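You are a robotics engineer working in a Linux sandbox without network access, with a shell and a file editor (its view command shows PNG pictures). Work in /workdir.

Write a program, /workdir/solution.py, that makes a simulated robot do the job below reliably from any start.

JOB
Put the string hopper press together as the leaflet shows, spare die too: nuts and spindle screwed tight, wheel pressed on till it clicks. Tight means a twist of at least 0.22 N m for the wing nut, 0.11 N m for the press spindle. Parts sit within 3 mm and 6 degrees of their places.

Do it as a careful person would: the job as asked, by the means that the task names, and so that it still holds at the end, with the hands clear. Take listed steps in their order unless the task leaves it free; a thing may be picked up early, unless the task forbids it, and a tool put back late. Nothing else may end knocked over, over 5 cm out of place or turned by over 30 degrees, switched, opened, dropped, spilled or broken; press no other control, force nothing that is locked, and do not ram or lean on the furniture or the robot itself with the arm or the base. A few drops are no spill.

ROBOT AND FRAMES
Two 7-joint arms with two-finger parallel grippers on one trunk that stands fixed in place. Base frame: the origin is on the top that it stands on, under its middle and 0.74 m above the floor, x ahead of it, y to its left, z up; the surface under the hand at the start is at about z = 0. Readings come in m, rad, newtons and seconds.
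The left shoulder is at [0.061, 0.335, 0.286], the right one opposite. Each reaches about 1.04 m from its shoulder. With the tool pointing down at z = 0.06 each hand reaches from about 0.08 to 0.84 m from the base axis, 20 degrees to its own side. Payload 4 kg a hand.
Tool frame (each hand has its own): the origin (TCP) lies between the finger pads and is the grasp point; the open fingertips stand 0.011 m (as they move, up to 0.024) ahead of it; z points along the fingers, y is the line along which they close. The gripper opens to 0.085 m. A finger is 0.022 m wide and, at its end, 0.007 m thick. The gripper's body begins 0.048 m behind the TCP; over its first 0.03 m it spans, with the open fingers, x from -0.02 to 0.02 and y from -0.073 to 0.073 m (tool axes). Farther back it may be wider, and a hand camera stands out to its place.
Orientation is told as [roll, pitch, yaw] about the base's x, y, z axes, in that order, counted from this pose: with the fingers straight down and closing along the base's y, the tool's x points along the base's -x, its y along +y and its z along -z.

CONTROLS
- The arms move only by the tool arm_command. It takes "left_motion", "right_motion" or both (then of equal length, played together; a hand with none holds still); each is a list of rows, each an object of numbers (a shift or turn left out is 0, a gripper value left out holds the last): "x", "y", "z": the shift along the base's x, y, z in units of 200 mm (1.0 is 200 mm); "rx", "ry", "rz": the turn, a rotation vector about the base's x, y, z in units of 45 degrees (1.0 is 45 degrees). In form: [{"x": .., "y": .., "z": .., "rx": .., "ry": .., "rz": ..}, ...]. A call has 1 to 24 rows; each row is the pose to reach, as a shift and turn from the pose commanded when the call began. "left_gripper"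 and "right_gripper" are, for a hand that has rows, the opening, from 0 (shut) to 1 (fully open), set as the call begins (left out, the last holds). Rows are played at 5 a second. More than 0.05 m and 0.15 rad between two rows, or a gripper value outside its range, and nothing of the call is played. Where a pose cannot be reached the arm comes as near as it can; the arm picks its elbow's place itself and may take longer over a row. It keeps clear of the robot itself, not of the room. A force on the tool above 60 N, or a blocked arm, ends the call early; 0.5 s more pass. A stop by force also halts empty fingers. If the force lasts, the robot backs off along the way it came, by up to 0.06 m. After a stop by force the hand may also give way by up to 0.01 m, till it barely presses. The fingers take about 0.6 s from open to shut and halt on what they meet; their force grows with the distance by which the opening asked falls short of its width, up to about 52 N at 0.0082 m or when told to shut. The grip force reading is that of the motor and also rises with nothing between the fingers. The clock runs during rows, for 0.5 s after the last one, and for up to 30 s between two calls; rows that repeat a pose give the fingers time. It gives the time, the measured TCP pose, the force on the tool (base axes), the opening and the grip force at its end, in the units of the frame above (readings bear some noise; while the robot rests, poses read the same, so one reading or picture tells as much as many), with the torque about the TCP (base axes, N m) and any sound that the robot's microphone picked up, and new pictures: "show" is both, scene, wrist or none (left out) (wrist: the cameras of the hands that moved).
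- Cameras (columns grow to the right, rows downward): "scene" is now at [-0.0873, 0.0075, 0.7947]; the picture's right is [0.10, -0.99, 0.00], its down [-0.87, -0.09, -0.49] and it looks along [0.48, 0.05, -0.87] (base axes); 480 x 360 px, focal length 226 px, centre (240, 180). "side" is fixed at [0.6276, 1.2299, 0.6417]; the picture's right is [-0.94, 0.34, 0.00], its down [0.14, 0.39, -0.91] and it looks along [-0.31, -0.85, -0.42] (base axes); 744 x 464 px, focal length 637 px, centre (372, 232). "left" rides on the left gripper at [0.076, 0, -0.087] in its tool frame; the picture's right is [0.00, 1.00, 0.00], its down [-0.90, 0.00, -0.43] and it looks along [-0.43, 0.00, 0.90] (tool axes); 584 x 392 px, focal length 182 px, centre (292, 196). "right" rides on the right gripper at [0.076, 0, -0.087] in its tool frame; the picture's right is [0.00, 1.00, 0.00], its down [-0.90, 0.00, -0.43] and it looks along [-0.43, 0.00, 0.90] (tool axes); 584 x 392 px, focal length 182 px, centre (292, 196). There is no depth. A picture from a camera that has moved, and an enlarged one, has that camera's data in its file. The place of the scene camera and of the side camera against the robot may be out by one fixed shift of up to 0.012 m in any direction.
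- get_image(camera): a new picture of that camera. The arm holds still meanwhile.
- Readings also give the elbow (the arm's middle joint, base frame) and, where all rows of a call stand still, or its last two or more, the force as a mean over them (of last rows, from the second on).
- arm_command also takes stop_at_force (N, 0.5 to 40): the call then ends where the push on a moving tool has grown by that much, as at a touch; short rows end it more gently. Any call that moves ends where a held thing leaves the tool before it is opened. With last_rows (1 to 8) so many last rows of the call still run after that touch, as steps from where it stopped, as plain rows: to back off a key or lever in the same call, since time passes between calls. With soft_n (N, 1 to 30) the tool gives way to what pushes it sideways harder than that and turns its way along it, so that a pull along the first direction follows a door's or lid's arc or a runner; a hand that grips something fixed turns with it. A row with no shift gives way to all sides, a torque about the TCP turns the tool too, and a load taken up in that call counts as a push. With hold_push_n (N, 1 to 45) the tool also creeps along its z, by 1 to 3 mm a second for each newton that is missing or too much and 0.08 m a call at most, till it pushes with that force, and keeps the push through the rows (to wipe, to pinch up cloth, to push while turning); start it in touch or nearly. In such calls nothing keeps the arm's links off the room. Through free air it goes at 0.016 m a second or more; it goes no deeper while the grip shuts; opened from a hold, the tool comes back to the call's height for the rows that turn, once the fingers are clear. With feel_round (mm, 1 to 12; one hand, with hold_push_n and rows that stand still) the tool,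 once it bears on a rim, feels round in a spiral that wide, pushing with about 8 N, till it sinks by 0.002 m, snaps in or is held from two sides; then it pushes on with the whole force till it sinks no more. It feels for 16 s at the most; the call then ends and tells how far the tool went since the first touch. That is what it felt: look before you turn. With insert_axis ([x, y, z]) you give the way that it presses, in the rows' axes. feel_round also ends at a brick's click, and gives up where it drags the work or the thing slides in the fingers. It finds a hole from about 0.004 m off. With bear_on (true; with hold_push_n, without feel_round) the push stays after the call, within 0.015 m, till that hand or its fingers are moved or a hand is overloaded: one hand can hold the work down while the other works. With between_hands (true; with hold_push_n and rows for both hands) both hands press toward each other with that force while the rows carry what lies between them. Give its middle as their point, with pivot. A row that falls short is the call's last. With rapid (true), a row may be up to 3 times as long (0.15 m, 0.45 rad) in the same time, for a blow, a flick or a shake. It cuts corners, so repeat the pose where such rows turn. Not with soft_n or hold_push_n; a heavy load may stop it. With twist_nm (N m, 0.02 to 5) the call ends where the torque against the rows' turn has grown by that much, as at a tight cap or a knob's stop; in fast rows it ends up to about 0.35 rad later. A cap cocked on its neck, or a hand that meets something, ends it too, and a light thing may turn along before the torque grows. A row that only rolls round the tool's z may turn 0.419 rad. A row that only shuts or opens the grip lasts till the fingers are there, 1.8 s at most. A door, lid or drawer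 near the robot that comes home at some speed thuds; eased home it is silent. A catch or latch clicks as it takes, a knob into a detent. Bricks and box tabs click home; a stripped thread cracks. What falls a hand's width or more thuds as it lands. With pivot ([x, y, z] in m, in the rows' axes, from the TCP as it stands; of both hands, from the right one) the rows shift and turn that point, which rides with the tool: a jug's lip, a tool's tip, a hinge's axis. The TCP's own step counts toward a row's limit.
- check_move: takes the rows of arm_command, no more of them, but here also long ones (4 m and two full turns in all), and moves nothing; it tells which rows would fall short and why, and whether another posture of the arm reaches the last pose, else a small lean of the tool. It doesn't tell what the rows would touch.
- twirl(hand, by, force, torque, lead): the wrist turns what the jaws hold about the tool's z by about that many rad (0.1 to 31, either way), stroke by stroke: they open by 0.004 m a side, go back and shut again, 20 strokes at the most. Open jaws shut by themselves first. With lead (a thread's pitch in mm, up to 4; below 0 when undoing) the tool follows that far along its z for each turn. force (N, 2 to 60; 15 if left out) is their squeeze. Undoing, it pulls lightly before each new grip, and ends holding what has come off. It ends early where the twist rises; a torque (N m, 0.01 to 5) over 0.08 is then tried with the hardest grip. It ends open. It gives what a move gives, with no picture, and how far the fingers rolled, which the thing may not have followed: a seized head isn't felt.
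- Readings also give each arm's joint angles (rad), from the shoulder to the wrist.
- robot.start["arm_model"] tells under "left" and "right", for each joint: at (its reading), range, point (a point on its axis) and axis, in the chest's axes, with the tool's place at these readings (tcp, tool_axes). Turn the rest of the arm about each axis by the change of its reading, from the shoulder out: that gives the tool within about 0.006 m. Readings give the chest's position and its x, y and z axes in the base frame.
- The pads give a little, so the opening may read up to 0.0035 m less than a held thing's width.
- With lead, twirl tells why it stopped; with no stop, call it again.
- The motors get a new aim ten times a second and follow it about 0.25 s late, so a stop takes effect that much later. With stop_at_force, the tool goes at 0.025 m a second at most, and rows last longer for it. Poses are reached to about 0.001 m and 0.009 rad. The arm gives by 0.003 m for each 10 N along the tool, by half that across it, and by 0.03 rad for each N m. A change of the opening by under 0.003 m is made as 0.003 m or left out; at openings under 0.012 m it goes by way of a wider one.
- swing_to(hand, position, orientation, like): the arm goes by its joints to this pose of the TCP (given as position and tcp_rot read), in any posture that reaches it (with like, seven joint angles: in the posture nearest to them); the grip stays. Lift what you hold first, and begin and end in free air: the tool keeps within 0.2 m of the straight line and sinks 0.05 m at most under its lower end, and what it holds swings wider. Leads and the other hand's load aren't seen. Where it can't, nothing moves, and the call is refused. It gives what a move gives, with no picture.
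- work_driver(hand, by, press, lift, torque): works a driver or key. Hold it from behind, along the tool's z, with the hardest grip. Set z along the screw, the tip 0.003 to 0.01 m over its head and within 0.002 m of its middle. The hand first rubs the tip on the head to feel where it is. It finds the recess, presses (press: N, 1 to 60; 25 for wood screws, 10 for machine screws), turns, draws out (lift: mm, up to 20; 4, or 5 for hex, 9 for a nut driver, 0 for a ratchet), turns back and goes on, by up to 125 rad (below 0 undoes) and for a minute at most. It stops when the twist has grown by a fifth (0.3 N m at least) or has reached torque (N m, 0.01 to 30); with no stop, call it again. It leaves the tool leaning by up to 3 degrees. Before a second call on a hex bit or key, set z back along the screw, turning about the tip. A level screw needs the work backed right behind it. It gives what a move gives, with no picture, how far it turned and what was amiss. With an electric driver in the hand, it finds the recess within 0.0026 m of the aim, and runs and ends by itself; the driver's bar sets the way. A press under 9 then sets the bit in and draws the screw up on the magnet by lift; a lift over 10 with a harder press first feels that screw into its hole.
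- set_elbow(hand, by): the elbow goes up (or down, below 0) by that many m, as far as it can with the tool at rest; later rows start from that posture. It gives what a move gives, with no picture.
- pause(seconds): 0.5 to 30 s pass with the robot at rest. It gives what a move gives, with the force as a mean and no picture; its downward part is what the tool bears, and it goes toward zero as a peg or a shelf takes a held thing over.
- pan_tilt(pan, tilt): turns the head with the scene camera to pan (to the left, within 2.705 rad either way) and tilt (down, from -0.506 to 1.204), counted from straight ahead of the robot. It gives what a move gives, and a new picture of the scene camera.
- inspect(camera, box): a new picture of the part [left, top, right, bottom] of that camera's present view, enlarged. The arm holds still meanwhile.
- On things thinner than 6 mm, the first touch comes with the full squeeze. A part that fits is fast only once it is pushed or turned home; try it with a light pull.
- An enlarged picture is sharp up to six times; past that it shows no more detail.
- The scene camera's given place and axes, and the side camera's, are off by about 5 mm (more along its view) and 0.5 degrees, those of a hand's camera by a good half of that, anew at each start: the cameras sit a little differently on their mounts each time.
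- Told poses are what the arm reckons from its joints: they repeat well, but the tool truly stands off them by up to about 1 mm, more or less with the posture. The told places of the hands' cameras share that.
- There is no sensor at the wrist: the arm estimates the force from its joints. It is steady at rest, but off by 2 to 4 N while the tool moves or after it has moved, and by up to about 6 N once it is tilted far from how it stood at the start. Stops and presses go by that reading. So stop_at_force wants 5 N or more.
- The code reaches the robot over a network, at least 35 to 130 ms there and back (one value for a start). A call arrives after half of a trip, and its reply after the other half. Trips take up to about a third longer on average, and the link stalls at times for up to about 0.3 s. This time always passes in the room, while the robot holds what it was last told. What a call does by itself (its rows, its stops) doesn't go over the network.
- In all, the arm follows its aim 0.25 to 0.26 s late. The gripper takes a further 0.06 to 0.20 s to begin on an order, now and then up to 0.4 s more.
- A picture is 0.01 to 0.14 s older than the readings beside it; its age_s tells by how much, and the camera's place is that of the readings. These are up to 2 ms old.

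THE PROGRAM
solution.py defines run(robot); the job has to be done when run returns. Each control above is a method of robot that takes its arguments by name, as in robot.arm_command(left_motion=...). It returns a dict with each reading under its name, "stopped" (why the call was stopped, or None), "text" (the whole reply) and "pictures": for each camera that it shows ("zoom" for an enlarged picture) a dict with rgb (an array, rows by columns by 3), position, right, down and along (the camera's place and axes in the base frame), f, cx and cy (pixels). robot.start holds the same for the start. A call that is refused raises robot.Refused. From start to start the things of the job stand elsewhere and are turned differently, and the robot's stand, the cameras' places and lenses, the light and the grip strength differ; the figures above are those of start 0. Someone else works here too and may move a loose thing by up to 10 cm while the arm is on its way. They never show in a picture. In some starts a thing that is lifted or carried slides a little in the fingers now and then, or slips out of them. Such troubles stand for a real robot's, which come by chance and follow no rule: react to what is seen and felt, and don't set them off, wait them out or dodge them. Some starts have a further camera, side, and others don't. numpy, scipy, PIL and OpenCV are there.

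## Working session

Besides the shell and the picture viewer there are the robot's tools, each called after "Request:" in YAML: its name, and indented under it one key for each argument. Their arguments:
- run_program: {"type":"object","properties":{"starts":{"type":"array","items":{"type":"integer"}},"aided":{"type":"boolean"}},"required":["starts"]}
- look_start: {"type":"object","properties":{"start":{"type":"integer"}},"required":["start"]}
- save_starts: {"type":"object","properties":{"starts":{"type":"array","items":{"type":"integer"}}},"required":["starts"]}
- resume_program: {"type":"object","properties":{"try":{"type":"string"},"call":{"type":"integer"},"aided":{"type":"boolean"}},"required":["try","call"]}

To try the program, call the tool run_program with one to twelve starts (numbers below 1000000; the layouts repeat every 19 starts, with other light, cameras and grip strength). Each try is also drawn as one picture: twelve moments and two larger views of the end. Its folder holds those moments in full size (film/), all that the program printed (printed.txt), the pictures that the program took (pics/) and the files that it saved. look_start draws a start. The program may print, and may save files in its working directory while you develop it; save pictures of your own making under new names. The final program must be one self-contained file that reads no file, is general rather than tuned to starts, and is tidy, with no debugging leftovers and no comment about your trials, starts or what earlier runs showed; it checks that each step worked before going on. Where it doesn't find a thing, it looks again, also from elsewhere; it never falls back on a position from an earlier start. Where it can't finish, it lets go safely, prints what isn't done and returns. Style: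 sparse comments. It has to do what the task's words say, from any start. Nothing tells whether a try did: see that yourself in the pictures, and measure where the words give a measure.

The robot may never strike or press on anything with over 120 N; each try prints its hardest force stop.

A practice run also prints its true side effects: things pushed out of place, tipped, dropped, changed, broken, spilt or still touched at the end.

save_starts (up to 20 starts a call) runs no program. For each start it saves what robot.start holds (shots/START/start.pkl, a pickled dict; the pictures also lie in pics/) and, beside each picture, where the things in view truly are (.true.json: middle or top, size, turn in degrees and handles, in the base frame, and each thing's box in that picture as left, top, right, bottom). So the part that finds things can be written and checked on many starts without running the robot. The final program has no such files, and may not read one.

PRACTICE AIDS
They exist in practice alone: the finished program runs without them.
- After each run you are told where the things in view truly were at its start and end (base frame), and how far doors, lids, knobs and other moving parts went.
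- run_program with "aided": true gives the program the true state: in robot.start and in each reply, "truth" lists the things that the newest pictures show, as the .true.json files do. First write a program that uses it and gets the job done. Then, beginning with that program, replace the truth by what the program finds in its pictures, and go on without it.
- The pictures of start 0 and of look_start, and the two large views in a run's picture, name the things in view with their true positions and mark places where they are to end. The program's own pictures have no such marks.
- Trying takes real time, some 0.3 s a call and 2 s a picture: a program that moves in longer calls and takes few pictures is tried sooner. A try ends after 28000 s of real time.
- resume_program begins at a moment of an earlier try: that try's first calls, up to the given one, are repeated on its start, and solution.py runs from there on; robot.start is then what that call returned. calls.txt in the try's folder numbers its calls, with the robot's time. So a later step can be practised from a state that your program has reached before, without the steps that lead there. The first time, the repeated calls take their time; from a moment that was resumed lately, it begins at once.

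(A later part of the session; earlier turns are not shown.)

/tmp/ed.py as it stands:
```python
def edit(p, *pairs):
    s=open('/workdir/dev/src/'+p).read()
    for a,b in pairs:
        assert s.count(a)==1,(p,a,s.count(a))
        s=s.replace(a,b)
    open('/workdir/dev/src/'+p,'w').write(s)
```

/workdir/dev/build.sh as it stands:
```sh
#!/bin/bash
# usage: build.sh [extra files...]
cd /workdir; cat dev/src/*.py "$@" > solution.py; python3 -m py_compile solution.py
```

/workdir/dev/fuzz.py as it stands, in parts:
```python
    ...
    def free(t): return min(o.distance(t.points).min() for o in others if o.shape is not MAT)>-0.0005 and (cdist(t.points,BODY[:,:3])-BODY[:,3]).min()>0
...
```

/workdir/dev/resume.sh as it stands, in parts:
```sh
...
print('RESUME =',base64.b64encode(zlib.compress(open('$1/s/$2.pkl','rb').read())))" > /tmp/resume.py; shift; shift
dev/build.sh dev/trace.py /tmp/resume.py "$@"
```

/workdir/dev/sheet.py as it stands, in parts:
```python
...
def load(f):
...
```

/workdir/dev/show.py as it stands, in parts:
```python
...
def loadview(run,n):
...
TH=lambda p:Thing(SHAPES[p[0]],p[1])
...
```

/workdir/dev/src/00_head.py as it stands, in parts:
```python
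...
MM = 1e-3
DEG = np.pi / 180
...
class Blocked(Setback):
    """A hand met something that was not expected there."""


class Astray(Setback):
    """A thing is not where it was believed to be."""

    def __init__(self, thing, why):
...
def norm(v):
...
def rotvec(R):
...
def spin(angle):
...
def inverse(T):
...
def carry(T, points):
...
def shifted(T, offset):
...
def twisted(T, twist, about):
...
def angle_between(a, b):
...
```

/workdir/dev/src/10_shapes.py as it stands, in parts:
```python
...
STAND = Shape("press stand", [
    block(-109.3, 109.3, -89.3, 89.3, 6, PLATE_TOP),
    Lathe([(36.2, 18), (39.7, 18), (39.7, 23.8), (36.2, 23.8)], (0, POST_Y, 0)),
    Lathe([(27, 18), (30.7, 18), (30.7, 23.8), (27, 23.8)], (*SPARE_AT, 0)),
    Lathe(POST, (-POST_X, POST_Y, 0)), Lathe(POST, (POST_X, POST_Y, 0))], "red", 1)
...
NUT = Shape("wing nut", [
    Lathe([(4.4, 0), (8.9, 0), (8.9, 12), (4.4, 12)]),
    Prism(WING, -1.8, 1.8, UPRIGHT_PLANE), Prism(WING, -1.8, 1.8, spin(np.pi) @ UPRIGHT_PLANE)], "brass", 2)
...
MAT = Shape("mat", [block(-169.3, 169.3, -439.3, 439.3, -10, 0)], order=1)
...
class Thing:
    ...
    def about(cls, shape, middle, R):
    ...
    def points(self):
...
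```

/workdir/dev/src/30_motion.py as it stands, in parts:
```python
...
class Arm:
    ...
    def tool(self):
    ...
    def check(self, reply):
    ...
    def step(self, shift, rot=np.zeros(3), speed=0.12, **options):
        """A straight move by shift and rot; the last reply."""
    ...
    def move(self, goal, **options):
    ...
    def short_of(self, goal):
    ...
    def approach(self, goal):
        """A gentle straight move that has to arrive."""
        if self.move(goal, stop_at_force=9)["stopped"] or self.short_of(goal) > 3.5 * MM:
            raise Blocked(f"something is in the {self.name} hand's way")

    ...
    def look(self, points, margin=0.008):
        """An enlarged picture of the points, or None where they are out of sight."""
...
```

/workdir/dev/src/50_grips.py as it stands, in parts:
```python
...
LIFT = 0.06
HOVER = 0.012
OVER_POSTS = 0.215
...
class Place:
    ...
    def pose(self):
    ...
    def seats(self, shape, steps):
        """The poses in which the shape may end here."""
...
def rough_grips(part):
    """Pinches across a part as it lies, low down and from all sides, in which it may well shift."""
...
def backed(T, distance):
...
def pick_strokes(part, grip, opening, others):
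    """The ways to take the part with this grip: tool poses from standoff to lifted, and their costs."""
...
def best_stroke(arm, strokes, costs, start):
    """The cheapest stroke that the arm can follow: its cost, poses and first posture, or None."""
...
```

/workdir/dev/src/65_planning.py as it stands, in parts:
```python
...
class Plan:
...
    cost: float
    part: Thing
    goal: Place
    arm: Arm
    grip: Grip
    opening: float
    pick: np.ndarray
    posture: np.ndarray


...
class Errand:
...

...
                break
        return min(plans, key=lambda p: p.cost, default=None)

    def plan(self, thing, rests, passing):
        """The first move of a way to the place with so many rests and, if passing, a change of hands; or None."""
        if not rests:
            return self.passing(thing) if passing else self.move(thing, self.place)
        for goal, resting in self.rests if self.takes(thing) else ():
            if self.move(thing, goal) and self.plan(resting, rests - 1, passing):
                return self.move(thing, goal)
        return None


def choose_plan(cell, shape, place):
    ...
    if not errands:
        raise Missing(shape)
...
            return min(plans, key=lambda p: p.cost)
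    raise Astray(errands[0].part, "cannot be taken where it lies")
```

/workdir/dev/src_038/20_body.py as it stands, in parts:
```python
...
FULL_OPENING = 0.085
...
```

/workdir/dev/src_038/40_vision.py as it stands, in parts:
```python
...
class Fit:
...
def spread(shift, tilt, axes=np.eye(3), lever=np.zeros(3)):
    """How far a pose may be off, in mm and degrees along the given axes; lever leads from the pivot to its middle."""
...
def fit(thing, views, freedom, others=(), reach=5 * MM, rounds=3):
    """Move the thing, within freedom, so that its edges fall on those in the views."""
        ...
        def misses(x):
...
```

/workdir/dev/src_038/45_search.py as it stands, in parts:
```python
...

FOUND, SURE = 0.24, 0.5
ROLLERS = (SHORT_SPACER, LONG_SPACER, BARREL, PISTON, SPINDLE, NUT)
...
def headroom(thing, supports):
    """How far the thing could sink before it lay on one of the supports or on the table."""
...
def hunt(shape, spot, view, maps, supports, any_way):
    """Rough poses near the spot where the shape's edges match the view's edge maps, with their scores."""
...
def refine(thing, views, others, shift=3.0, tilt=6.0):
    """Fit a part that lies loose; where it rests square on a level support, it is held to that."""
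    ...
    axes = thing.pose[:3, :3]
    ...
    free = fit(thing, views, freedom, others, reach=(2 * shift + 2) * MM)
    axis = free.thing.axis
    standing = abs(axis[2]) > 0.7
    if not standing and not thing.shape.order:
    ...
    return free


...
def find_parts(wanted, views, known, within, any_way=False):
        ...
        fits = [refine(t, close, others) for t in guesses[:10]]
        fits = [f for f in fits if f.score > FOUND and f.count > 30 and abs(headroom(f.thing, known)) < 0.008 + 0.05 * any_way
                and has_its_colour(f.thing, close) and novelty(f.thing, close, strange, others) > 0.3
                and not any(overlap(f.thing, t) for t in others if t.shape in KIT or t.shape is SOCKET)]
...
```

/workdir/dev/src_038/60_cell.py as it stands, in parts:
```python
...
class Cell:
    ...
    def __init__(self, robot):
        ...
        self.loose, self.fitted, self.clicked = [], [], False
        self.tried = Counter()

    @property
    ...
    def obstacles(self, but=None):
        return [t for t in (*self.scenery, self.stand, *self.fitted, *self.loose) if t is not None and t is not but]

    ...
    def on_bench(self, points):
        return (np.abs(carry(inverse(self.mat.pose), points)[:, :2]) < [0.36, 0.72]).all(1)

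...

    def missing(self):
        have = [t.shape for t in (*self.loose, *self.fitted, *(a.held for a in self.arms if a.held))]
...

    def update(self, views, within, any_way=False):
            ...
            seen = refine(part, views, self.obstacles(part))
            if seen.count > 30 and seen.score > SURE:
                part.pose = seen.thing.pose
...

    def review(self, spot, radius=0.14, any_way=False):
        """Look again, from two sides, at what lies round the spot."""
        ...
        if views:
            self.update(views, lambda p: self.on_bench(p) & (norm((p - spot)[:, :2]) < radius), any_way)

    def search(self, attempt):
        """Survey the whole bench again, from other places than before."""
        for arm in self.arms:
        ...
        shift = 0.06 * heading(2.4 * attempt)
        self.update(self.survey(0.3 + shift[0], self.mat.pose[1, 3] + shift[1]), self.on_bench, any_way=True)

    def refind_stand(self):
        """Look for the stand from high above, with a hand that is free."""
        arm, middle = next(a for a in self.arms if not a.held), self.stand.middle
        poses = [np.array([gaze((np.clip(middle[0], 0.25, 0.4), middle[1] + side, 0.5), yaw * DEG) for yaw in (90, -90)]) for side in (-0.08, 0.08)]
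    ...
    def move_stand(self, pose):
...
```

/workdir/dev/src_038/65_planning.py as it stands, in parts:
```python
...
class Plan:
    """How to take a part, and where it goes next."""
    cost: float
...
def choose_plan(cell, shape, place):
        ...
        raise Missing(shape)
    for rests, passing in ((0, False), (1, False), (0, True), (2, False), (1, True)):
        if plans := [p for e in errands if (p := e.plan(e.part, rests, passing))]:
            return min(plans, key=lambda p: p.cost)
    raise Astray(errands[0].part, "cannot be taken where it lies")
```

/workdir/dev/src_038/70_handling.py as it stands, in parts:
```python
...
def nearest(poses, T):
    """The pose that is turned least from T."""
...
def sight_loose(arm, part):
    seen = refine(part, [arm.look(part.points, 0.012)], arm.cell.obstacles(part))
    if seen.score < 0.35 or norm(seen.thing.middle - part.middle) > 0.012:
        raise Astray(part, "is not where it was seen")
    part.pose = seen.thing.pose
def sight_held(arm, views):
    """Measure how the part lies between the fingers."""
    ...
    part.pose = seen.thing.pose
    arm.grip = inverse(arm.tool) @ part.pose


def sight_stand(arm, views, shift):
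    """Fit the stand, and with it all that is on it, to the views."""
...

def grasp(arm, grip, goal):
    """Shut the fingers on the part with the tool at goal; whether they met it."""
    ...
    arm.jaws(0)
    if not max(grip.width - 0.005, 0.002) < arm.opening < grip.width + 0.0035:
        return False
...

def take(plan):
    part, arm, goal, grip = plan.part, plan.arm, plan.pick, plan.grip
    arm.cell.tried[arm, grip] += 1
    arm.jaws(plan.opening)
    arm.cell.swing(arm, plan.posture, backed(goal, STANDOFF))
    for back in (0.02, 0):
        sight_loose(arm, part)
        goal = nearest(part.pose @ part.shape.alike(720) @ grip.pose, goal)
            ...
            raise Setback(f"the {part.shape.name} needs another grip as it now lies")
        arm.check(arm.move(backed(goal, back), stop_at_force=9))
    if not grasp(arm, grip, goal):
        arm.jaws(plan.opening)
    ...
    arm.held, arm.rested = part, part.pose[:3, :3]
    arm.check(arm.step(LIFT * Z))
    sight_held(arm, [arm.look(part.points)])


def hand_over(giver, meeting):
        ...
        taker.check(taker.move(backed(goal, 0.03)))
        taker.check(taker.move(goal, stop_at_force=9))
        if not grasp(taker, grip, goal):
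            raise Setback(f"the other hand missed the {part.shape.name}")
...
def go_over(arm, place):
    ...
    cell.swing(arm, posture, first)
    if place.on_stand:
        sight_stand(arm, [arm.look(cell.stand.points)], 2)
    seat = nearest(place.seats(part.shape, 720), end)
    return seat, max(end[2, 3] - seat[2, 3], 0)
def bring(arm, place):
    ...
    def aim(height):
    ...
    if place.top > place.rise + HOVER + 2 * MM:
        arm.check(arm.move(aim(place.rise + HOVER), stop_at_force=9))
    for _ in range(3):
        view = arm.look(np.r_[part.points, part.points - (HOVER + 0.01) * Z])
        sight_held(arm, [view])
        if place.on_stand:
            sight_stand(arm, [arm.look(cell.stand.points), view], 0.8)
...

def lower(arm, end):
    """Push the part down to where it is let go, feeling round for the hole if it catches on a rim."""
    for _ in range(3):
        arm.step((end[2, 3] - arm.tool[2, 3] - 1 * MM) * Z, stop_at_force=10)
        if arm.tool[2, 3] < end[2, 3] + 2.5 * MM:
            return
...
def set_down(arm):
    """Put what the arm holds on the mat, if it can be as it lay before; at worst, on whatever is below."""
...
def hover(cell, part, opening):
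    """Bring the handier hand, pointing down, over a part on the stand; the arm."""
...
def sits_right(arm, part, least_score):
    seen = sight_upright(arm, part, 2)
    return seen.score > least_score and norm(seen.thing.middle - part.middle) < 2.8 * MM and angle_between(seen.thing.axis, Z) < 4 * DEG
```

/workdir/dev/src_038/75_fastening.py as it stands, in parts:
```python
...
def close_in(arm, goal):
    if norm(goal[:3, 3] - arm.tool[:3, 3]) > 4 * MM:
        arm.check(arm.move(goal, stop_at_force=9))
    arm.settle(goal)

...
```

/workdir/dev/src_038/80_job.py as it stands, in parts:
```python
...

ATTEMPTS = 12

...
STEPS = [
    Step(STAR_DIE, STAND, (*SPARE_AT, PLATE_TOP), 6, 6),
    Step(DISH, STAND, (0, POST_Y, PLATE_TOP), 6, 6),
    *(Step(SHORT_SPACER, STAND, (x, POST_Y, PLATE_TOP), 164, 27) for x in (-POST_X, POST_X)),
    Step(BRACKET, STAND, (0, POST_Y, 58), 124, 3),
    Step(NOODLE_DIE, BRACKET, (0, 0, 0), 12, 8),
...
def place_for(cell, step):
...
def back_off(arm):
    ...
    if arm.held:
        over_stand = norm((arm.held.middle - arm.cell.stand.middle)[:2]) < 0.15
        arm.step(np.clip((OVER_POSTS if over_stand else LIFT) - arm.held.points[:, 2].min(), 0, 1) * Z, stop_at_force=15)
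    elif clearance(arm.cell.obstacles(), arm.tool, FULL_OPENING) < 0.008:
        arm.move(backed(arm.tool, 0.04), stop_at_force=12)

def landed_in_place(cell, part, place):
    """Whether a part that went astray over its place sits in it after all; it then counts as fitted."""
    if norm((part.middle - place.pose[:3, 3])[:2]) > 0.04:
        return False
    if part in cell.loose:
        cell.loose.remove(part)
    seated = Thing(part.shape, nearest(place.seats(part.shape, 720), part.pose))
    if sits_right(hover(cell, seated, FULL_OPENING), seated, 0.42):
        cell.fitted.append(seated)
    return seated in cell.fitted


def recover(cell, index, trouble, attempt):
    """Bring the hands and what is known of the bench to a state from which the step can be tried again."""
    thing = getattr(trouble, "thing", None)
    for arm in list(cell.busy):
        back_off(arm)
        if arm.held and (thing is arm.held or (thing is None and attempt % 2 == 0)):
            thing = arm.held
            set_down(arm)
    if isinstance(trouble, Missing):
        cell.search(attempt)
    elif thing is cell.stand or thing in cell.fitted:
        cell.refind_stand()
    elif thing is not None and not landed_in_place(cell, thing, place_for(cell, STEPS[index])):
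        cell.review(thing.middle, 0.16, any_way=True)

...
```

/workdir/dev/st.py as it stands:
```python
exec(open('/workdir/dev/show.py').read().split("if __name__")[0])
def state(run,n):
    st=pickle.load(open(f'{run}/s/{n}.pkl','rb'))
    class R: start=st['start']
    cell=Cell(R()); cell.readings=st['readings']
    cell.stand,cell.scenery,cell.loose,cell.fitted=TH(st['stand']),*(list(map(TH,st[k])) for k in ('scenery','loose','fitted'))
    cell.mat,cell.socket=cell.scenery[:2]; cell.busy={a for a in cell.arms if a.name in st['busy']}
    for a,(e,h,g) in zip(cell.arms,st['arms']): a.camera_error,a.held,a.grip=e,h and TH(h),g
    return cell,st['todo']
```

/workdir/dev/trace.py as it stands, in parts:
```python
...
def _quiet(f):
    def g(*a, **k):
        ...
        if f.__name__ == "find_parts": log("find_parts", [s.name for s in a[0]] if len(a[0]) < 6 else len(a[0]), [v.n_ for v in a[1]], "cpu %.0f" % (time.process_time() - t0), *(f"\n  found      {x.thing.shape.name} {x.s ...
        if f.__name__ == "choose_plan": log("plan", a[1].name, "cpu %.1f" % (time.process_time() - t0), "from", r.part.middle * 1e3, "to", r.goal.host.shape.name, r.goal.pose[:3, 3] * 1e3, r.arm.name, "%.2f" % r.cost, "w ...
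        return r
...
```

```bash
cd /workdir; grep -n "rough_grips\|class Blocked\|def approach" dev/src/*.py; python3 - <<'E'
exec(open('/tmp/ed.py').read())
edit('65_planning.py',
 ('''    """How to take a part, and where it goes next."""''','''    """How to take a part, and where it goes next; with no goal it is just to be put down elsewhere."""'''),
 ('''    def plan(self, thing, rests, passing):''','''    def snatch(self):
        """A plan to pick the part up anyhow, or None."""
        plans, rng = [], self.cell.arms[0].rng
        for grip in sorted(rough_grips(self.part), key=lambda g: g.cost + 0.4 * rng.random()):
            opening = min(grip.width + 0.01, FULL_OPENING)
            strokes, costs = pick_strokes(self.part, grip, opening, self.others)
            plans += [Plan(pick[0] + grip.cost, self.part, None, arm, grip, opening, pick[1][1], pick[2])
                      for arm in self.cell.arms if (pick := best_stroke(arm, strokes, costs, arm.joints))]
            if len(plans) > 15:
                break
        return min(plans, key=lambda p: p.cost, default=None)

    def plan(self, thing, rests, passing):'''),
 ('''    for rests, passing in ((0, False), (1, False), (0, True), (2, False), (1, True)):
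        if plans := [p for e in errands if (p := e.plan(e.part, rests, passing))]:
''','''    recipes = [(0, False), (1, False), (0, True), (2, False), (1, True)]
    recipes.insert(0 if sum(cell.tried.values()) % 5 == 4 else len(recipes), None)
    for recipe in recipes:
        if plans := [p for e in errands if (p := e.plan(e.part, *recipe) if recipe else e.snatch())]:
'''))
E
cat dev/plans.py | sed -n 1,80p; cat > /tmp/d1.py <<'E'
exec(open('/workdir/dev/st.py').read())
for run,n in (('runs/038_start52',472),('runs/038_start56',450),('runs/038_start54',306)):
    cell,i=state(run,n); step=STEPS[i]; place=place_for(cell,step); t0=time.process_time()
    p=choose_plan(cell,step.shape,place)
    print(run,p.cost,p.arm.name,p.goal is None,p.grip.width,p.pick.round(3).tolist(),time.process_time()-t0)
E
dev/build.sh; python3 /tmp/d1.py
```

```text
dev/src/00_head.py:36:class Blocked(Setback):
dev/src/30_motion.py:250:    def approach(self, goal):
dev/src/50_grips.py:108:def rough_grips(part):
exec(open('/workdir/dev/off.py').read()); exec(open('/workdir/dev/aid.py').read())
def truth_of(n):
    out={}
    for f in glob.glob(f'/workdir/shots/{n}/**/*.true.json',recursive=True):
        d=json.load(open(f)); d=d if isinstance(d,list) else next(v for v in d.values() if isinstance(v,list))
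        for t in d: out[(t['name'],tuple(t['centre']))]=t
    return [t for t in out.values() if t['name'] in TRUE]
def make_cell(n,flip=1):
    class R: start=pickle.load(open(f'/workdir/shots/{n}/start.pkl','rb'))
    cell=Cell(R()); truth=truth_of(n)
    cell.mat=Thing(MAT,true_mat(truth)); cell.stand=stand_truth(truth); cell.socket=Thing(SOCKET,cell.mat.pose@frame(np.array(SOCKET_AT)*MM))
    cell.scenery=[cell.mat,cell.socket,*(Thing(s,cell.mat.pose) for s in (FIXTURES,LEAFLET,WALL))]
    cell.loose=[true_thing(t,flip) for t in truth if t['name']!='press stand']
    for p in cell.loose: p.pose[2,3]-=headroom(p,cell.scenery)
    for p in cell.loose:
        t=min(truth,key=lambda t:norm(np.array(t['centre'][:2])-p.middle[:2]))
        if p.shape is NUT and abs(p.middle[2]-t['centre'][2])>0.002:
            c=[Thing.about(NUT,np.array(t['centre']),p.pose[:3,:3]@turn(a*DEG*Z)) for a in (-17,17)]
            p.pose=max(c,key=lambda c:cell.mat.distance(c.points).min()).pose
        elif p.shape is NUT and n==2: p.pose=p.pose@spin(18*DEG)
    return cell
def simulate(cell,shape,place):
    tag=''
    for hop in range(4):
        try: pl=choose_plan(cell,shape,place)
        except Astray as e: return e.thing,tag+f'[FAIL {shape.name} {e.thing.middle.round(2)} {e.thing.axis.round(1)}]'
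        tag+='%.1f'%pl.cost+pl.arm.name[0]+('*' if pl.grip not in GRIPS[shape] else '')
        if pl.goal is place:
            st,co=place_strokes(shape,pl.grip.shut,pl.grip.width,place,cell.obstacles(pl.part))
            return pl.part,tag+('' if best_stroke(pl.arm,st,co,pl.posture) else '(%.0f)PASS'%(pl.grip.width*1e3))
        tag+='(%.0f)+'%(pl.grip.width*1e3); pl.part.pose=pl.goal.seats(shape,1)[0]
    return pl.part,tag+'[LOOP]'
import os
SKIP=[s for s in KIT if s not in (NUT,SPINDLE,WHEEL)] if os.environ.get('LATE') else []
if __name__=='__main__':
  for n in map(int,sys.argv[1:]):
    cell=make_cell(n%19,1 if n<19 else -1); out=[]; t0=time.process_time()
    for step in STEPS:
        host=next((t for t in (cell.stand,*cell.fitted) if t.shape is step.host),None)
        place=Place(host,frame(np.array(step.at)*MM),step.rise*MM,step.slack*MM)
        parts=[p for p in cell.loose if p.shape is step.shape]; tag=''
        if step.shape in SKIP: cell.loose=[p for p in cell.loose if p is not parts[0]] if parts else cell.loose; cell.fitted.append(Thing(step.shape,place.pose)); continue
        if not parts: out.append('unseen '+step.shape.name); cell.fitted.append(Thing(step.shape,place.pose)); continue
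        part,tag=simulate(cell,step.shape,place)
        out.append(tag)
        cell.loose.remove(part); part.pose=place.pose; cell.fitted.append(part)
    print(n,'  '.join(out),'cpu %.0f'%(time.process_time()-t0),flush=True)
runs/038_start52 2.580438783615299 right True 0.03663071261371281 [[-0.707, 0.0, -0.707, 0.185], [-0.0, 1.0, -0.0, -0.323], [0.707, 0.0, -0.707, 0.025], [0.0, 0.0, 0.0, 1.0]] 4.032375903
runs/038_start56 2.3064109253162517 left True 0.0243493185616708 [[0.25, 0.966, -0.067, 0.148], [0.933, -0.259, -0.25, -0.283], [-0.259, 0.0, -0.966, 0.037], [0.0, 0.0, 0.0, 1.0]] 1.746162289
runs/038_start54 1.1060291164694611 right False 0.0298 [[-0.04, -0.999, -0.011, 0.4], [-0.965, 0.042, -0.259, -0.221], [0.259, -0.0, -0.966, 0.044], [0.0, 0.0, 0.0, 1.0]] 0.29920007800000015
```

```bash
cd /workdir; cat > /tmp/d4.py <<'E'
exec(open('/workdir/dev/show.py').read().split("if __name__")[0])
import re
np.set_printoptions(precision=1,suppress=True,linewidth=200)
for r in sorted(glob.glob('runs/03[68]_*')):
    seen=set()
    for l in open(r+'/log.txt',errors='ignore'):
        m=re.match(r'\[(\d+) .*sight_loose (.*) \[\d+\] score (\S+)',l)
        if not m or float(m[3])>0.42: continue
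        key=(m[2],sum(1 for k in seen if k[0]==m[2]))
        if key[1]>3: continue
        seen.add(key)
        d=pickle.load(open(f"{r}/f/{m[1]}_{m[2].split()[-1]}.pkl",'rb')); v=[loadview(r,n) for n in d['views']]; o=list(map(TH,d['others'])); part=TH(d['before'])
        t0=time.process_time()
        a=refine(part,v,o); b=refine(part,v,o,5,15); c=refine(max(a,b,key=lambda f:f.score).thing,v,o,4,12); t1=time.process_time()
        gs=sorted(hunt(part.shape,part.middle*[1,1,0]+0.02*Z,v[0],v[0].edge_maps,o,True),key=lambda g:-g[0])
        h=max((refine(t,v,o) for _,t in gs),key=lambda f:f.score,default=a)
        print(r[5:],m[1],m[2],*('| %.2f t%.0f h%.0f'%(f.score,angle_between(f.thing.axis,Z)/DEG,headroom(f.thing,o)*1e3) for f in (a,b,c,h)),(h.thing.middle-part.middle)*1e3,'%.1f %.1f'%(t1-t0,time.process_time()-t1))
E
python3 /tmp/d4.py
```

```text
036_start38 108 short spacer | 0.15 t90 h0 | 0.17 t93 h-18 | 0.21 t96 h-15 | 0.44 t82 h11 [-4.1 22.1 13.4] 0.8 0.8
036_start39 529 press spindle | 0.09 t90 h-0 | 0.09 t90 h-0 | 0.09 t90 h-0 | 0.39 t90 h0 [-10.6 -20.9   0. ] 0.5 1.0
036_start39 543 press spindle | 0.36 t90 h0 | 0.36 t90 h0 | 0.35 t90 h0 | 0.36 t90 h0 [-0.2 -0.5  0.3] 0.3 1.0
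036_start39 545 press spindle | 0.40 t90 h0 | 0.40 t90 h0 | 0.40 t90 h0 | 0.40 t90 h0 [ 0.1  0.1 -0.1] 0.3 1.0
036_start43 38 star die | 0.05 t0 h0 | 0.05 t0 h-0 | 0.05 t0 h-0 | 0.18 t77 h-1 [-0.9 19.4 17.7] 0.8 1.7
036_start43 201 short spacer | 0.03 t90 h0 | 0.03 t90 h0 | 0.03 t90 h-0 | 0.39 t60 h43 [150.4 -74.    8.1] 0.5 0.4
036_start45 69 catch dish | 0.41 t0 h1 | 0.41 t0 h1 | 0.41 t0 h1 | 0.42 t0 h1 [-0.1 -0.3 -0.1] 0.6 1.9
036_start45 572 press spindle | 0.08 t90 h-0 | 0.08 t90 h0 | 0.09 t90 h0 | 0.36 t90 h-1 [ 21.9 -10.3  -0.4] 0.4 1.1
036_start45 585 press spindle | 0.39 t90 h-0 | 0.39 t90 h-0 | 0.39 t90 h-0 | 0.39 t90 h-0 [-0.3 -0.4 -0.7] 0.4 1.2
036_start45 587 press spindle | 0.41 t90 h0 | 0.41 t90 h0 | 0.41 t90 h0 | 0.41 t90 h0 [ 0.4 -0.3  0.5] 0.5 1.1
038_start47 63 catch dish | 0.41 t14 h-0 | 0.41 t14 h-0 | 0.41 t14 h-0 | 0.41 t14 h-0 [ 0.3 -0.2  0.1] 0.5 1.8
038_start47 210 barrel | 0.02 t0 h0 | 0.03 t0 h0 | 0.03 t0 h0 | 0.13 t104 h-1 [-5.5 28.1  0.6] 0.7 2.3
038_start47 487 wing nut | 0.11 t90 h-0 | 0.11 t90 h1 | 0.13 t90 h-1 | 0.59 t122 h-1 [-9.2 12.4 -8.5] 0.5 3.7
038_start49 232 long spacer | 0.18 t90 h0 | 0.20 t90 h0 | 0.39 t93 h-0 | 0.48 t44 h-0 [-10.  -25.8  24.7] 0.4 0.9
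038_start49 240 long spacer | 0.18 t90 h0 | 0.21 t90 h-0 | 0.19 t90 h0 | 0.48 t44 h0 [ -9.  -25.8  25.3] 0.3 0.9
038_start49 248 long spacer | 0.20 t90 h-0 | 0.20 t90 h0 | 0.42 t94 h-1 | 0.48 t31 h1 [ -2.1 -25.5  29.7] 0.3 0.8
038_start49 256 long spacer | 0.18 t90 h0 | 0.18 t90 h0 | 0.39 t94 h0 | 0.48 t29 h-0 [ -4.1 -25.5  28.8] 0.2 0.8
038_start50 550 press spindle | 0.06 t90 h0 | 0.07 t90 h0 | 0.06 t90 h0 | 0.49 t90 h0 [22.7 -3.1  0.4] 0.5 1.1
038_start51 577 press spindle | 0.22 t81 h-9 | 0.16 t90 h0 | 0.24 t88 h-10 | 0.34 t90 h-0 [ 1.  -7.1  2.3] 0.7 1.2
038_start51 590 press spindle | 0.35 t90 h-0 | 0.35 t90 h-0 | 0.35 t90 h-0 | 0.35 t90 h-0 [ 0.6 -0.9 -0.4] 0.4 1.2
038_start51 592 press spindle | 0.30 t90 h-0 | 0.30 t90 h-0 | 0.30 t90 h-0 | 0.30 t90 h-0 [-0.7  0.2 -0. ] 0.4 1.2
038_start51 605 press spindle | 0.35 t90 h-0 | 0.35 t90 h-0 | 0.35 t90 h-0 | 0.35 t90 h-0 [ 0.  -1.6 -0.4] 0.4 1.1
038_start52 38 star die | 0.35 t0 h-0 | 0.35 t0 h-1 | 0.35 t0 h-1 | 0.35 t0 h-1 [ 0.3 -0.2 -0.6] 0.6 1.6
038_start52 40 star die | 0.31 t16 h-12 | 0.36 t23 h-9 | 0.67 t24 h-1 | 0.41 t168 h-7 [ 3.9 -4.7 -2.6] 0.7 1.6
038_start52 48 star die | 0.33 t8 h-11 | 0.30 t0 h-0 | 0.34 t11 h-11 | 0.70 t24 h-1 [ 0.4 -2.3  3.1] 0.6 1.6
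038_start52 58 star die | 0.34 t23 h-6 | 0.34 t23 h-7 | 0.67 t24 h-1 | 0.67 t24 h-1 [-0.9 -0.8  0.8] 0.6 1.7
038_start52 328 wing nut | 0.05 t90 h0 | 0.05 t90 h-0 | 0.08 t90 h0 | 0.29 t106 h0 [-6.  24.5 13.1] 0.7 4.0
038_start52 462 wing nut | 0.13 t90 h-1 | 0.13 t90 h-1 | 0.12 t90 h-1 | 0.31 t90 h-1 [ 6.3  1.8 -1.7] 0.4 4.2
038_start53 595 press spindle | 0.09 t90 h-0 | 0.07 t90 h-0 | 0.14 t90 h0 | 0.50 t90 h-0 [13.7 14.7 -0.1] 0.5 1.2
038_start54 185 barrel | 0.03 t0 h-0 | 0.02 t26 h-7 | 0.05 t0 h0 | 0.17 t63 h1 [-26.2 -14.    3.5] 0.7 1.8
```

```bash
cd /workdir; python3 - <<'E'
exec(open('/tmp/ed.py').read())
edit('00_head.py',('''    """A hand met something that was not expected there."""
''','''    """A hand met something that was not expected there."""

    def __init__(self, arm):
        super().__init__(f"something is in the {arm.name} hand's way")
        self.spot = arm.tool[:3, 3]
'''))
s=open('dev/src/30_motion.py').read().replace('''Blocked(f"something is in the {self.name} hand's way")''','Blocked(self)'); open('dev/src/30_motion.py','w').write(s)
edit('45_search.py',
 ('''    axis = free.thing.axis
    standing''','''    free.score -= 0.05 * np.clip(-headroom(free.thing, supports) / MM - 2.5, 0, 4)
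    axis = free.thing.axis
    standing'''),
 ('''f.count > 30 and abs(headroom(f.thing, known)) < 0.008 + 0.05 * any_way
                and has''','''f.count > 30 and abs(headroom(f.thing, known)) < 0.008 + 0.05 * any_way
                and within(f.thing.points).any() and has'''))
edit('60_cell.py',
 ('''        self.tried = Counter()
''','''        self.tried, self.misses, self.mirages = Counter(), [], []
'''),
 ('''(*self.scenery, self.stand, *self.fitted, *self.loose) if t''','''(*self.scenery, self.stand, *self.fitted, *self.loose, *self.mirages) if t'''),
 ('< [0.36, 0.72]).all(1)','< [0.36, 0.67]).all(1)'),
 ('seen.count > 30 and seen.score > SURE:','seen.count > 30 and seen.score > LIKELY:'),
 ('''    def review(self''','''    def doubt(self, part):
        """Note that a close look did not bear a part out. What keeps being seen only from afar is a mirage."""
        self.misses.append(part.middle)
        if (norm(np.array(self.misses) - part.middle) < 0.025).sum() >= 3:
            self.loose.remove(part)
            self.mirages.append(part)

    def review(self'''),
 ('''    def search(self, attempt):
        """Survey the whole bench again, from other places than before."""''','''    def search(self, shape, attempt):
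        """Survey the whole bench again for a shape, from other places than before."""'''),
 ('''self.on_bench, any_way=True)

    def refind''','''self.on_bench, any_way=True)
        if not any(part.shape is shape for part in self.loose):
            self.misses, self.mirages = [], []

    def refind'''),
 ('def review(self, spot, radius=0.14, any_way=False):','def review(self, spot, radius=0.16):'),
 ('(norm((p - spot)[:, :2]) < radius), any_way)','(norm((p - spot)[:, :2]) < radius), any_way=True)'))
edit('45_search.py',('FOUND, SURE = 0.24, 0.5','FOUND, LIKELY, SURE = 0.24, 0.42, 0.5'))
edit('70_handling.py',
 ('''    if seen.score < 0.35 or norm(seen.thing.middle - part.middle) > 0.012:
''','''    if seen.score < 0.27 or norm(seen.thing.middle - part.middle) > 0.012:
        arm.cell.doubt(part)
'''),
 (open('dev/src/70_handling.py').read().split('def sight_stand')[1].split('def grasp')[0],'''(arm):
    """See that the stand is still there. One view may be a little out, so small changes are taken in part only."""
    cell, stand = arm.cell, arm.cell.stand
    others = cell.obstacles(stand) + ([arm.held] if arm.held else [])
    seen = fit(stand, [arm.look(stand.points)], spread((2, 2, 0.5), (0, 0, 0.7)), others)
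    if seen.count > 100 and seen.score < 0.22:
        raise Astray(stand, "is not where it was seen")
    if seen.count > 300:
        shift, rot = (seen.thing.middle - stand.middle) * [1, 1, 0], rotvec(seen.thing.pose[:3, :3] @ stand.pose[:3, :3].T)
        cell.move_stand(twisted(stand.pose, (0.3 if norm(shift) < 3.5 * MM else 0.8) * np.r_[shift, rot], stand.middle))


'''),
 ('max(grip.width - 0.005, 0.002)','max(grip.width - grip.play, 0.002)'),
 ('        arm.check(arm.move(backed(goal, back), stop_at_force=9))\n','        arm.approach(backed(goal, back))\n'),
 ('''    arm.check(arm.step(LIFT * Z))
    sight_held(arm, [arm.look(part.points)])
''','''    arm.check(arm.step(max(LIFT, arm.cell.free_height(part)) * Z))
'''),
 ('        taker.check(taker.move(goal, stop_at_force=9))\n','        taker.approach(goal)\n'),
 ('        sight_stand(arm, [arm.look(cell.stand.points)], 2)\n','        sight_stand(arm)\n'),
 ('        arm.check(arm.move(aim(place.rise + HOVER), stop_at_force=9))\n','        arm.approach(aim(place.rise + HOVER))\n'),
 ('''        if place.on_stand:
            sight_stand(arm, [arm.look(cell.stand.points), view], 0.8)
''',''),
 ('''def lower(arm, end):''','''def lower(arm, end, near_enough):'''),
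 ('end[2, 3] + 2.5 * MM:','end[2, 3] + near_enough:'),
 ('        lower(arm, end)\n','        lower(arm, end, (10 if place.host.shape is MAT else 2.5) * MM)\n'),
 ('< 2.8 * MM and angle','< 3.5 * MM and angle'))
edit('60_cell.py',('''    def missing(self):''','''    def free_height(self, part):
        """How far a part has to rise before it can be swung about."""
        over_stand = (np.abs(carry(inverse(self.stand.pose), part.middle)[:2]) < STAND.box[1, :2] + 0.02).all()
        return max((OVER_POSTS if over_stand else LIFT) - part.points[:, 2].min(), 0)

    def missing(self):'''))
edit('75_fastening.py',('        arm.check(arm.move(goal, stop_at_force=9))\n','        arm.approach(goal)\n'),
 ('norm(goal[:3, 3] - arm.tool[:3, 3]) > 4 * MM','arm.short_of(goal) > 4 * MM'))
edit('80_job.py',
 ('ATTEMPTS = 12','ATTEMPTS = 16'),
 ('''            take(plan)
            goal = plan.goal
''','''            take(plan)
            if (goal := plan.goal) is None:
                set_down(plan.arm)
                cell.review(plan.part.middle)
                continue
            sight_held(plan.arm, [plan.arm.look(plan.part.points)])
'''),
 ('''        over_stand = norm((arm.held.middle - arm.cell.stand.middle)[:2]) < 0.15
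        arm.step(np.clip((OVER_POSTS if over_stand else LIFT) - arm.held.points[:, 2].min(), 0, 1) * Z, stop_at_force=15)
''','''        arm.step(arm.cell.free_height(arm.held) * Z, stop_at_force=15)
'''),
 (open('dev/src/80_job.py').read().split('def landed_in_place')[1].split('def recover')[0],'''(cell, part, place):
    """Whether a part that went astray over its place is there after all. It counts as fitted if it sits right, else as loose."""
    if norm((part.middle - place.pose[:3, 3])[:2]) > 0.04:
        return False
    if part in cell.loose:
        cell.loose.remove(part)
    seated = Thing(part.shape, nearest(place.seats(part.shape, 720), part.pose))
    arm = hover(cell, seated, FULL_OPENING)
    sight_stand(arm)
    if sits_right(arm, seated, 0.4):
        cell.fitted.append(seated)
        return True
    views = [arm.look(np.r_[seated.points, seated.points + place.rise * Z], 0.012)]
    guesses = [Thing(part.shape, shifted(seated.pose @ spin(a * DEG), lift * Z))
               for lift in np.arange(0.003, place.rise + 0.005, 0.006) for a in (range(0, 180, 30) if part.shape is NUT else [0])]
    seen = max((fit(guess, views, spread((3, 3, 2), (7, 7, 8)), cell.obstacles()) for guess in guesses), key=lambda f: f.score)
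    if seen.score > LIKELY:
        cell.loose.append(seen.thing)
    return seen.score > LIKELY


'''),
 ('''        cell.search(attempt)
''','''        cell.search(STEPS[index].shape, attempt)
    elif isinstance(trouble, Blocked) and thing is None and not cell.holder:
        cell.review(trouble.spot)
'''),
 ('cell.review(thing.middle, 0.16, any_way=True)','cell.review(thing.middle)'))
E
grep -n "sight_held(" dev/src/*.py; sed -n '/^def recover/,/^def persist/p' dev/src/80_job.py
```

```text
dev/src/70_handling.py:18:def sight_held(arm, views):
dev/src/70_handling.py:76:    sight_held(giver, [giver.look(part.points)])
dev/src/70_handling.py:92:    sight_held(taker, [taker.look(part.points)])
dev/src/70_handling.py:140:        sight_held(arm, [view])
dev/src/80_job.py:45:            sight_held(plan.arm, [plan.arm.look(plan.part.points)])
def recover(cell, index, trouble, attempt):
    """Bring the hands and what is known of the bench to a state from which the step can be tried again."""
    thing = getattr(trouble, "thing", None)
    for arm in list(cell.busy):
        back_off(arm)
        if arm.held and (thing is arm.held or (thing is None and attempt % 2 == 0)):
            thing = arm.held
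            set_down(arm)
    if isinstance(trouble, Missing):
        cell.search(STEPS[index].shape, attempt)
    elif isinstance(trouble, Blocked) and thing is None and not cell.holder:
        cell.review(trouble.spot)
    elif thing is cell.stand or thing in cell.fitted:
        cell.refind_stand()
    elif thing is not None and not landed_in_place(cell, thing, place_for(cell, STEPS[index])):
        cell.review(thing.middle)


def persist(action, remedy):
```

```bash
cd /workdir; python3 - <<'E'
exec(open('/tmp/ed.py').read())
edit('70_handling.py',
 ('''def sight_held(arm, views):
    """Measure how the part lies between the fingers."""
    part, T = arm.held, arm.tool
''','''def sight_held(arm, below=0.0):
    """Measure how the part lies between the fingers; the view, which also takes in so much below the part."""
    part, T = arm.held, arm.tool
    views = [arm.look(np.r_[part.points, part.points - below * Z])]
'''),
 ('''    arm.grip = inverse(arm.tool) @ part.pose
''','''    arm.grip = inverse(arm.tool) @ part.pose
    return views[0]
'''),
 ('sight_held(giver, [giver.look(part.points)])','sight_held(giver)'),
 ('sight_held(taker, [taker.look(part.points)])','sight_held(taker)'),
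 ('''        view = arm.look(np.r_[part.points, part.points - (HOVER + 0.01) * Z])
        sight_held(arm, [view])
''','''        view = sight_held(arm, HOVER + 0.01)
'''))
edit('80_job.py',('sight_held(plan.arm, [plan.arm.look(plan.part.points)])','sight_held(plan.arm)'))
s=open('dev/trace.py').read()
s=s.replace('"to", r.goal.host.shape.name, r.goal.pose[:3, 3] * 1e3,','"to", *((r.goal.host.shape.name, r.goal.pose[:3, 3] * 1e3) if r.goal else ["SNATCH"]),')
open('dev/trace.py','w').write(s)
s=open('dev/plans.py').read()
s=s.replace("        if pl.goal is place:\n","        if pl.goal is None: return pl.part,tag+'SNATCH'\n        if pl.goal is place:\n")
open('dev/plans.py','w').write(s)
E
dev/build.sh; (python3 dev/fuzz.py 0 60 > /tmp/f1.txt 2>&1 &); python3 dev/fuzz.py 60 120 > /tmp/f2.txt 2>&1; sleep 20; cat /tmp/f1.txt /tmp/f2.txt | wc -l; grep -h "FAIL\|SNATCH\|LOOP\|Error" /tmp/f1.txt /tmp/f2.txt | cut -c1-170
```

```text
120
7 L 17 k 9 long spacer 90 [0.237 0.048 0.028] near -0.000 press stand | 2.5r*SNATCH cpu 1
9 L 8 k 13 press spindle 90 [0.368 0.12  0.049] near -0.000 catch dish | [FAIL press spindle [0.37 0.12 0.05] [-0.3 -1.   0. ]] cpu 8
24 L 7 k 4 barrel bracket 0 [ 0.47  -0.233  0.016] near 0.001 fixtures | 2.2r*SNATCH cpu 1
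45 L 17 k 8 long spacer 90 [0.398 0.083 0.045] near -0.000 star die | 1.2l*SNATCH cpu 1
54 L 5 k 3 short spacer 90 [0.174 0.227 0.021] near 0.006 fixtures | 1.8r*SNATCH cpu 2
55 L 18 k 12 wing nut 0 [ 0.193 -0.135  0.026] near -0.000 press stand | 2.0l*SNATCH cpu 2
56 L 6 k 10 top bridge 0 [0.395 0.103 0.042] near -0.000 catch dish | [FAIL top bridge [0.4  0.1  0.04] [0. 0. 1.]] cpu 1
82 L 13 k 14 hand wheel 0 [ 0.308 -0.007  0.043] near 0.000 catch dish | 3.3l*SNATCH cpu 8
86 L 18 k 9 long spacer 90 [0.151 0.025 0.011] near 0.000 press stand | 2.8l*SNATCH cpu 5
92 L 8 k 9 long spacer 90 [0.213 0.322 0.011] near 0.001 fixtures | 3.1r*SNATCH cpu 3
93 L 18 k 14 hand wheel 180 [ 0.32  -0.093  0.043] near -0.000 catch dish | [FAIL hand wheel [ 0.32 -0.09  0.04] [-0. -0. -1.]] cpu 8
116 L 4 k 2 short spacer 90 [0.316 0.024 0.039] near -0.000 catch dish | 2.1l*SNATCH cpu 2
```

```bash
cd /workdir; dev/build.sh dev/trace.py; wc -l solution.py dev/src/*.py; ls runs | tail -5
```

```text
  2347 solution.py
   123 dev/src/00_head.py
   250 dev/src/10_shapes.py
   161 dev/src/20_body.py
   290 dev/src/30_motion.py
   207 dev/src/40_vision.py
   178 dev/src/45_search.py
   181 dev/src/50_grips.py
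   168 dev/src/60_cell.py
   178 dev/src/65_planning.py
   224 dev/src/70_handling.py
    92 dev/src/75_fastening.py
   169 dev/src/80_job.py
  4568 total
038_start52
038_start53
038_start54
038_start55
038_start56
```

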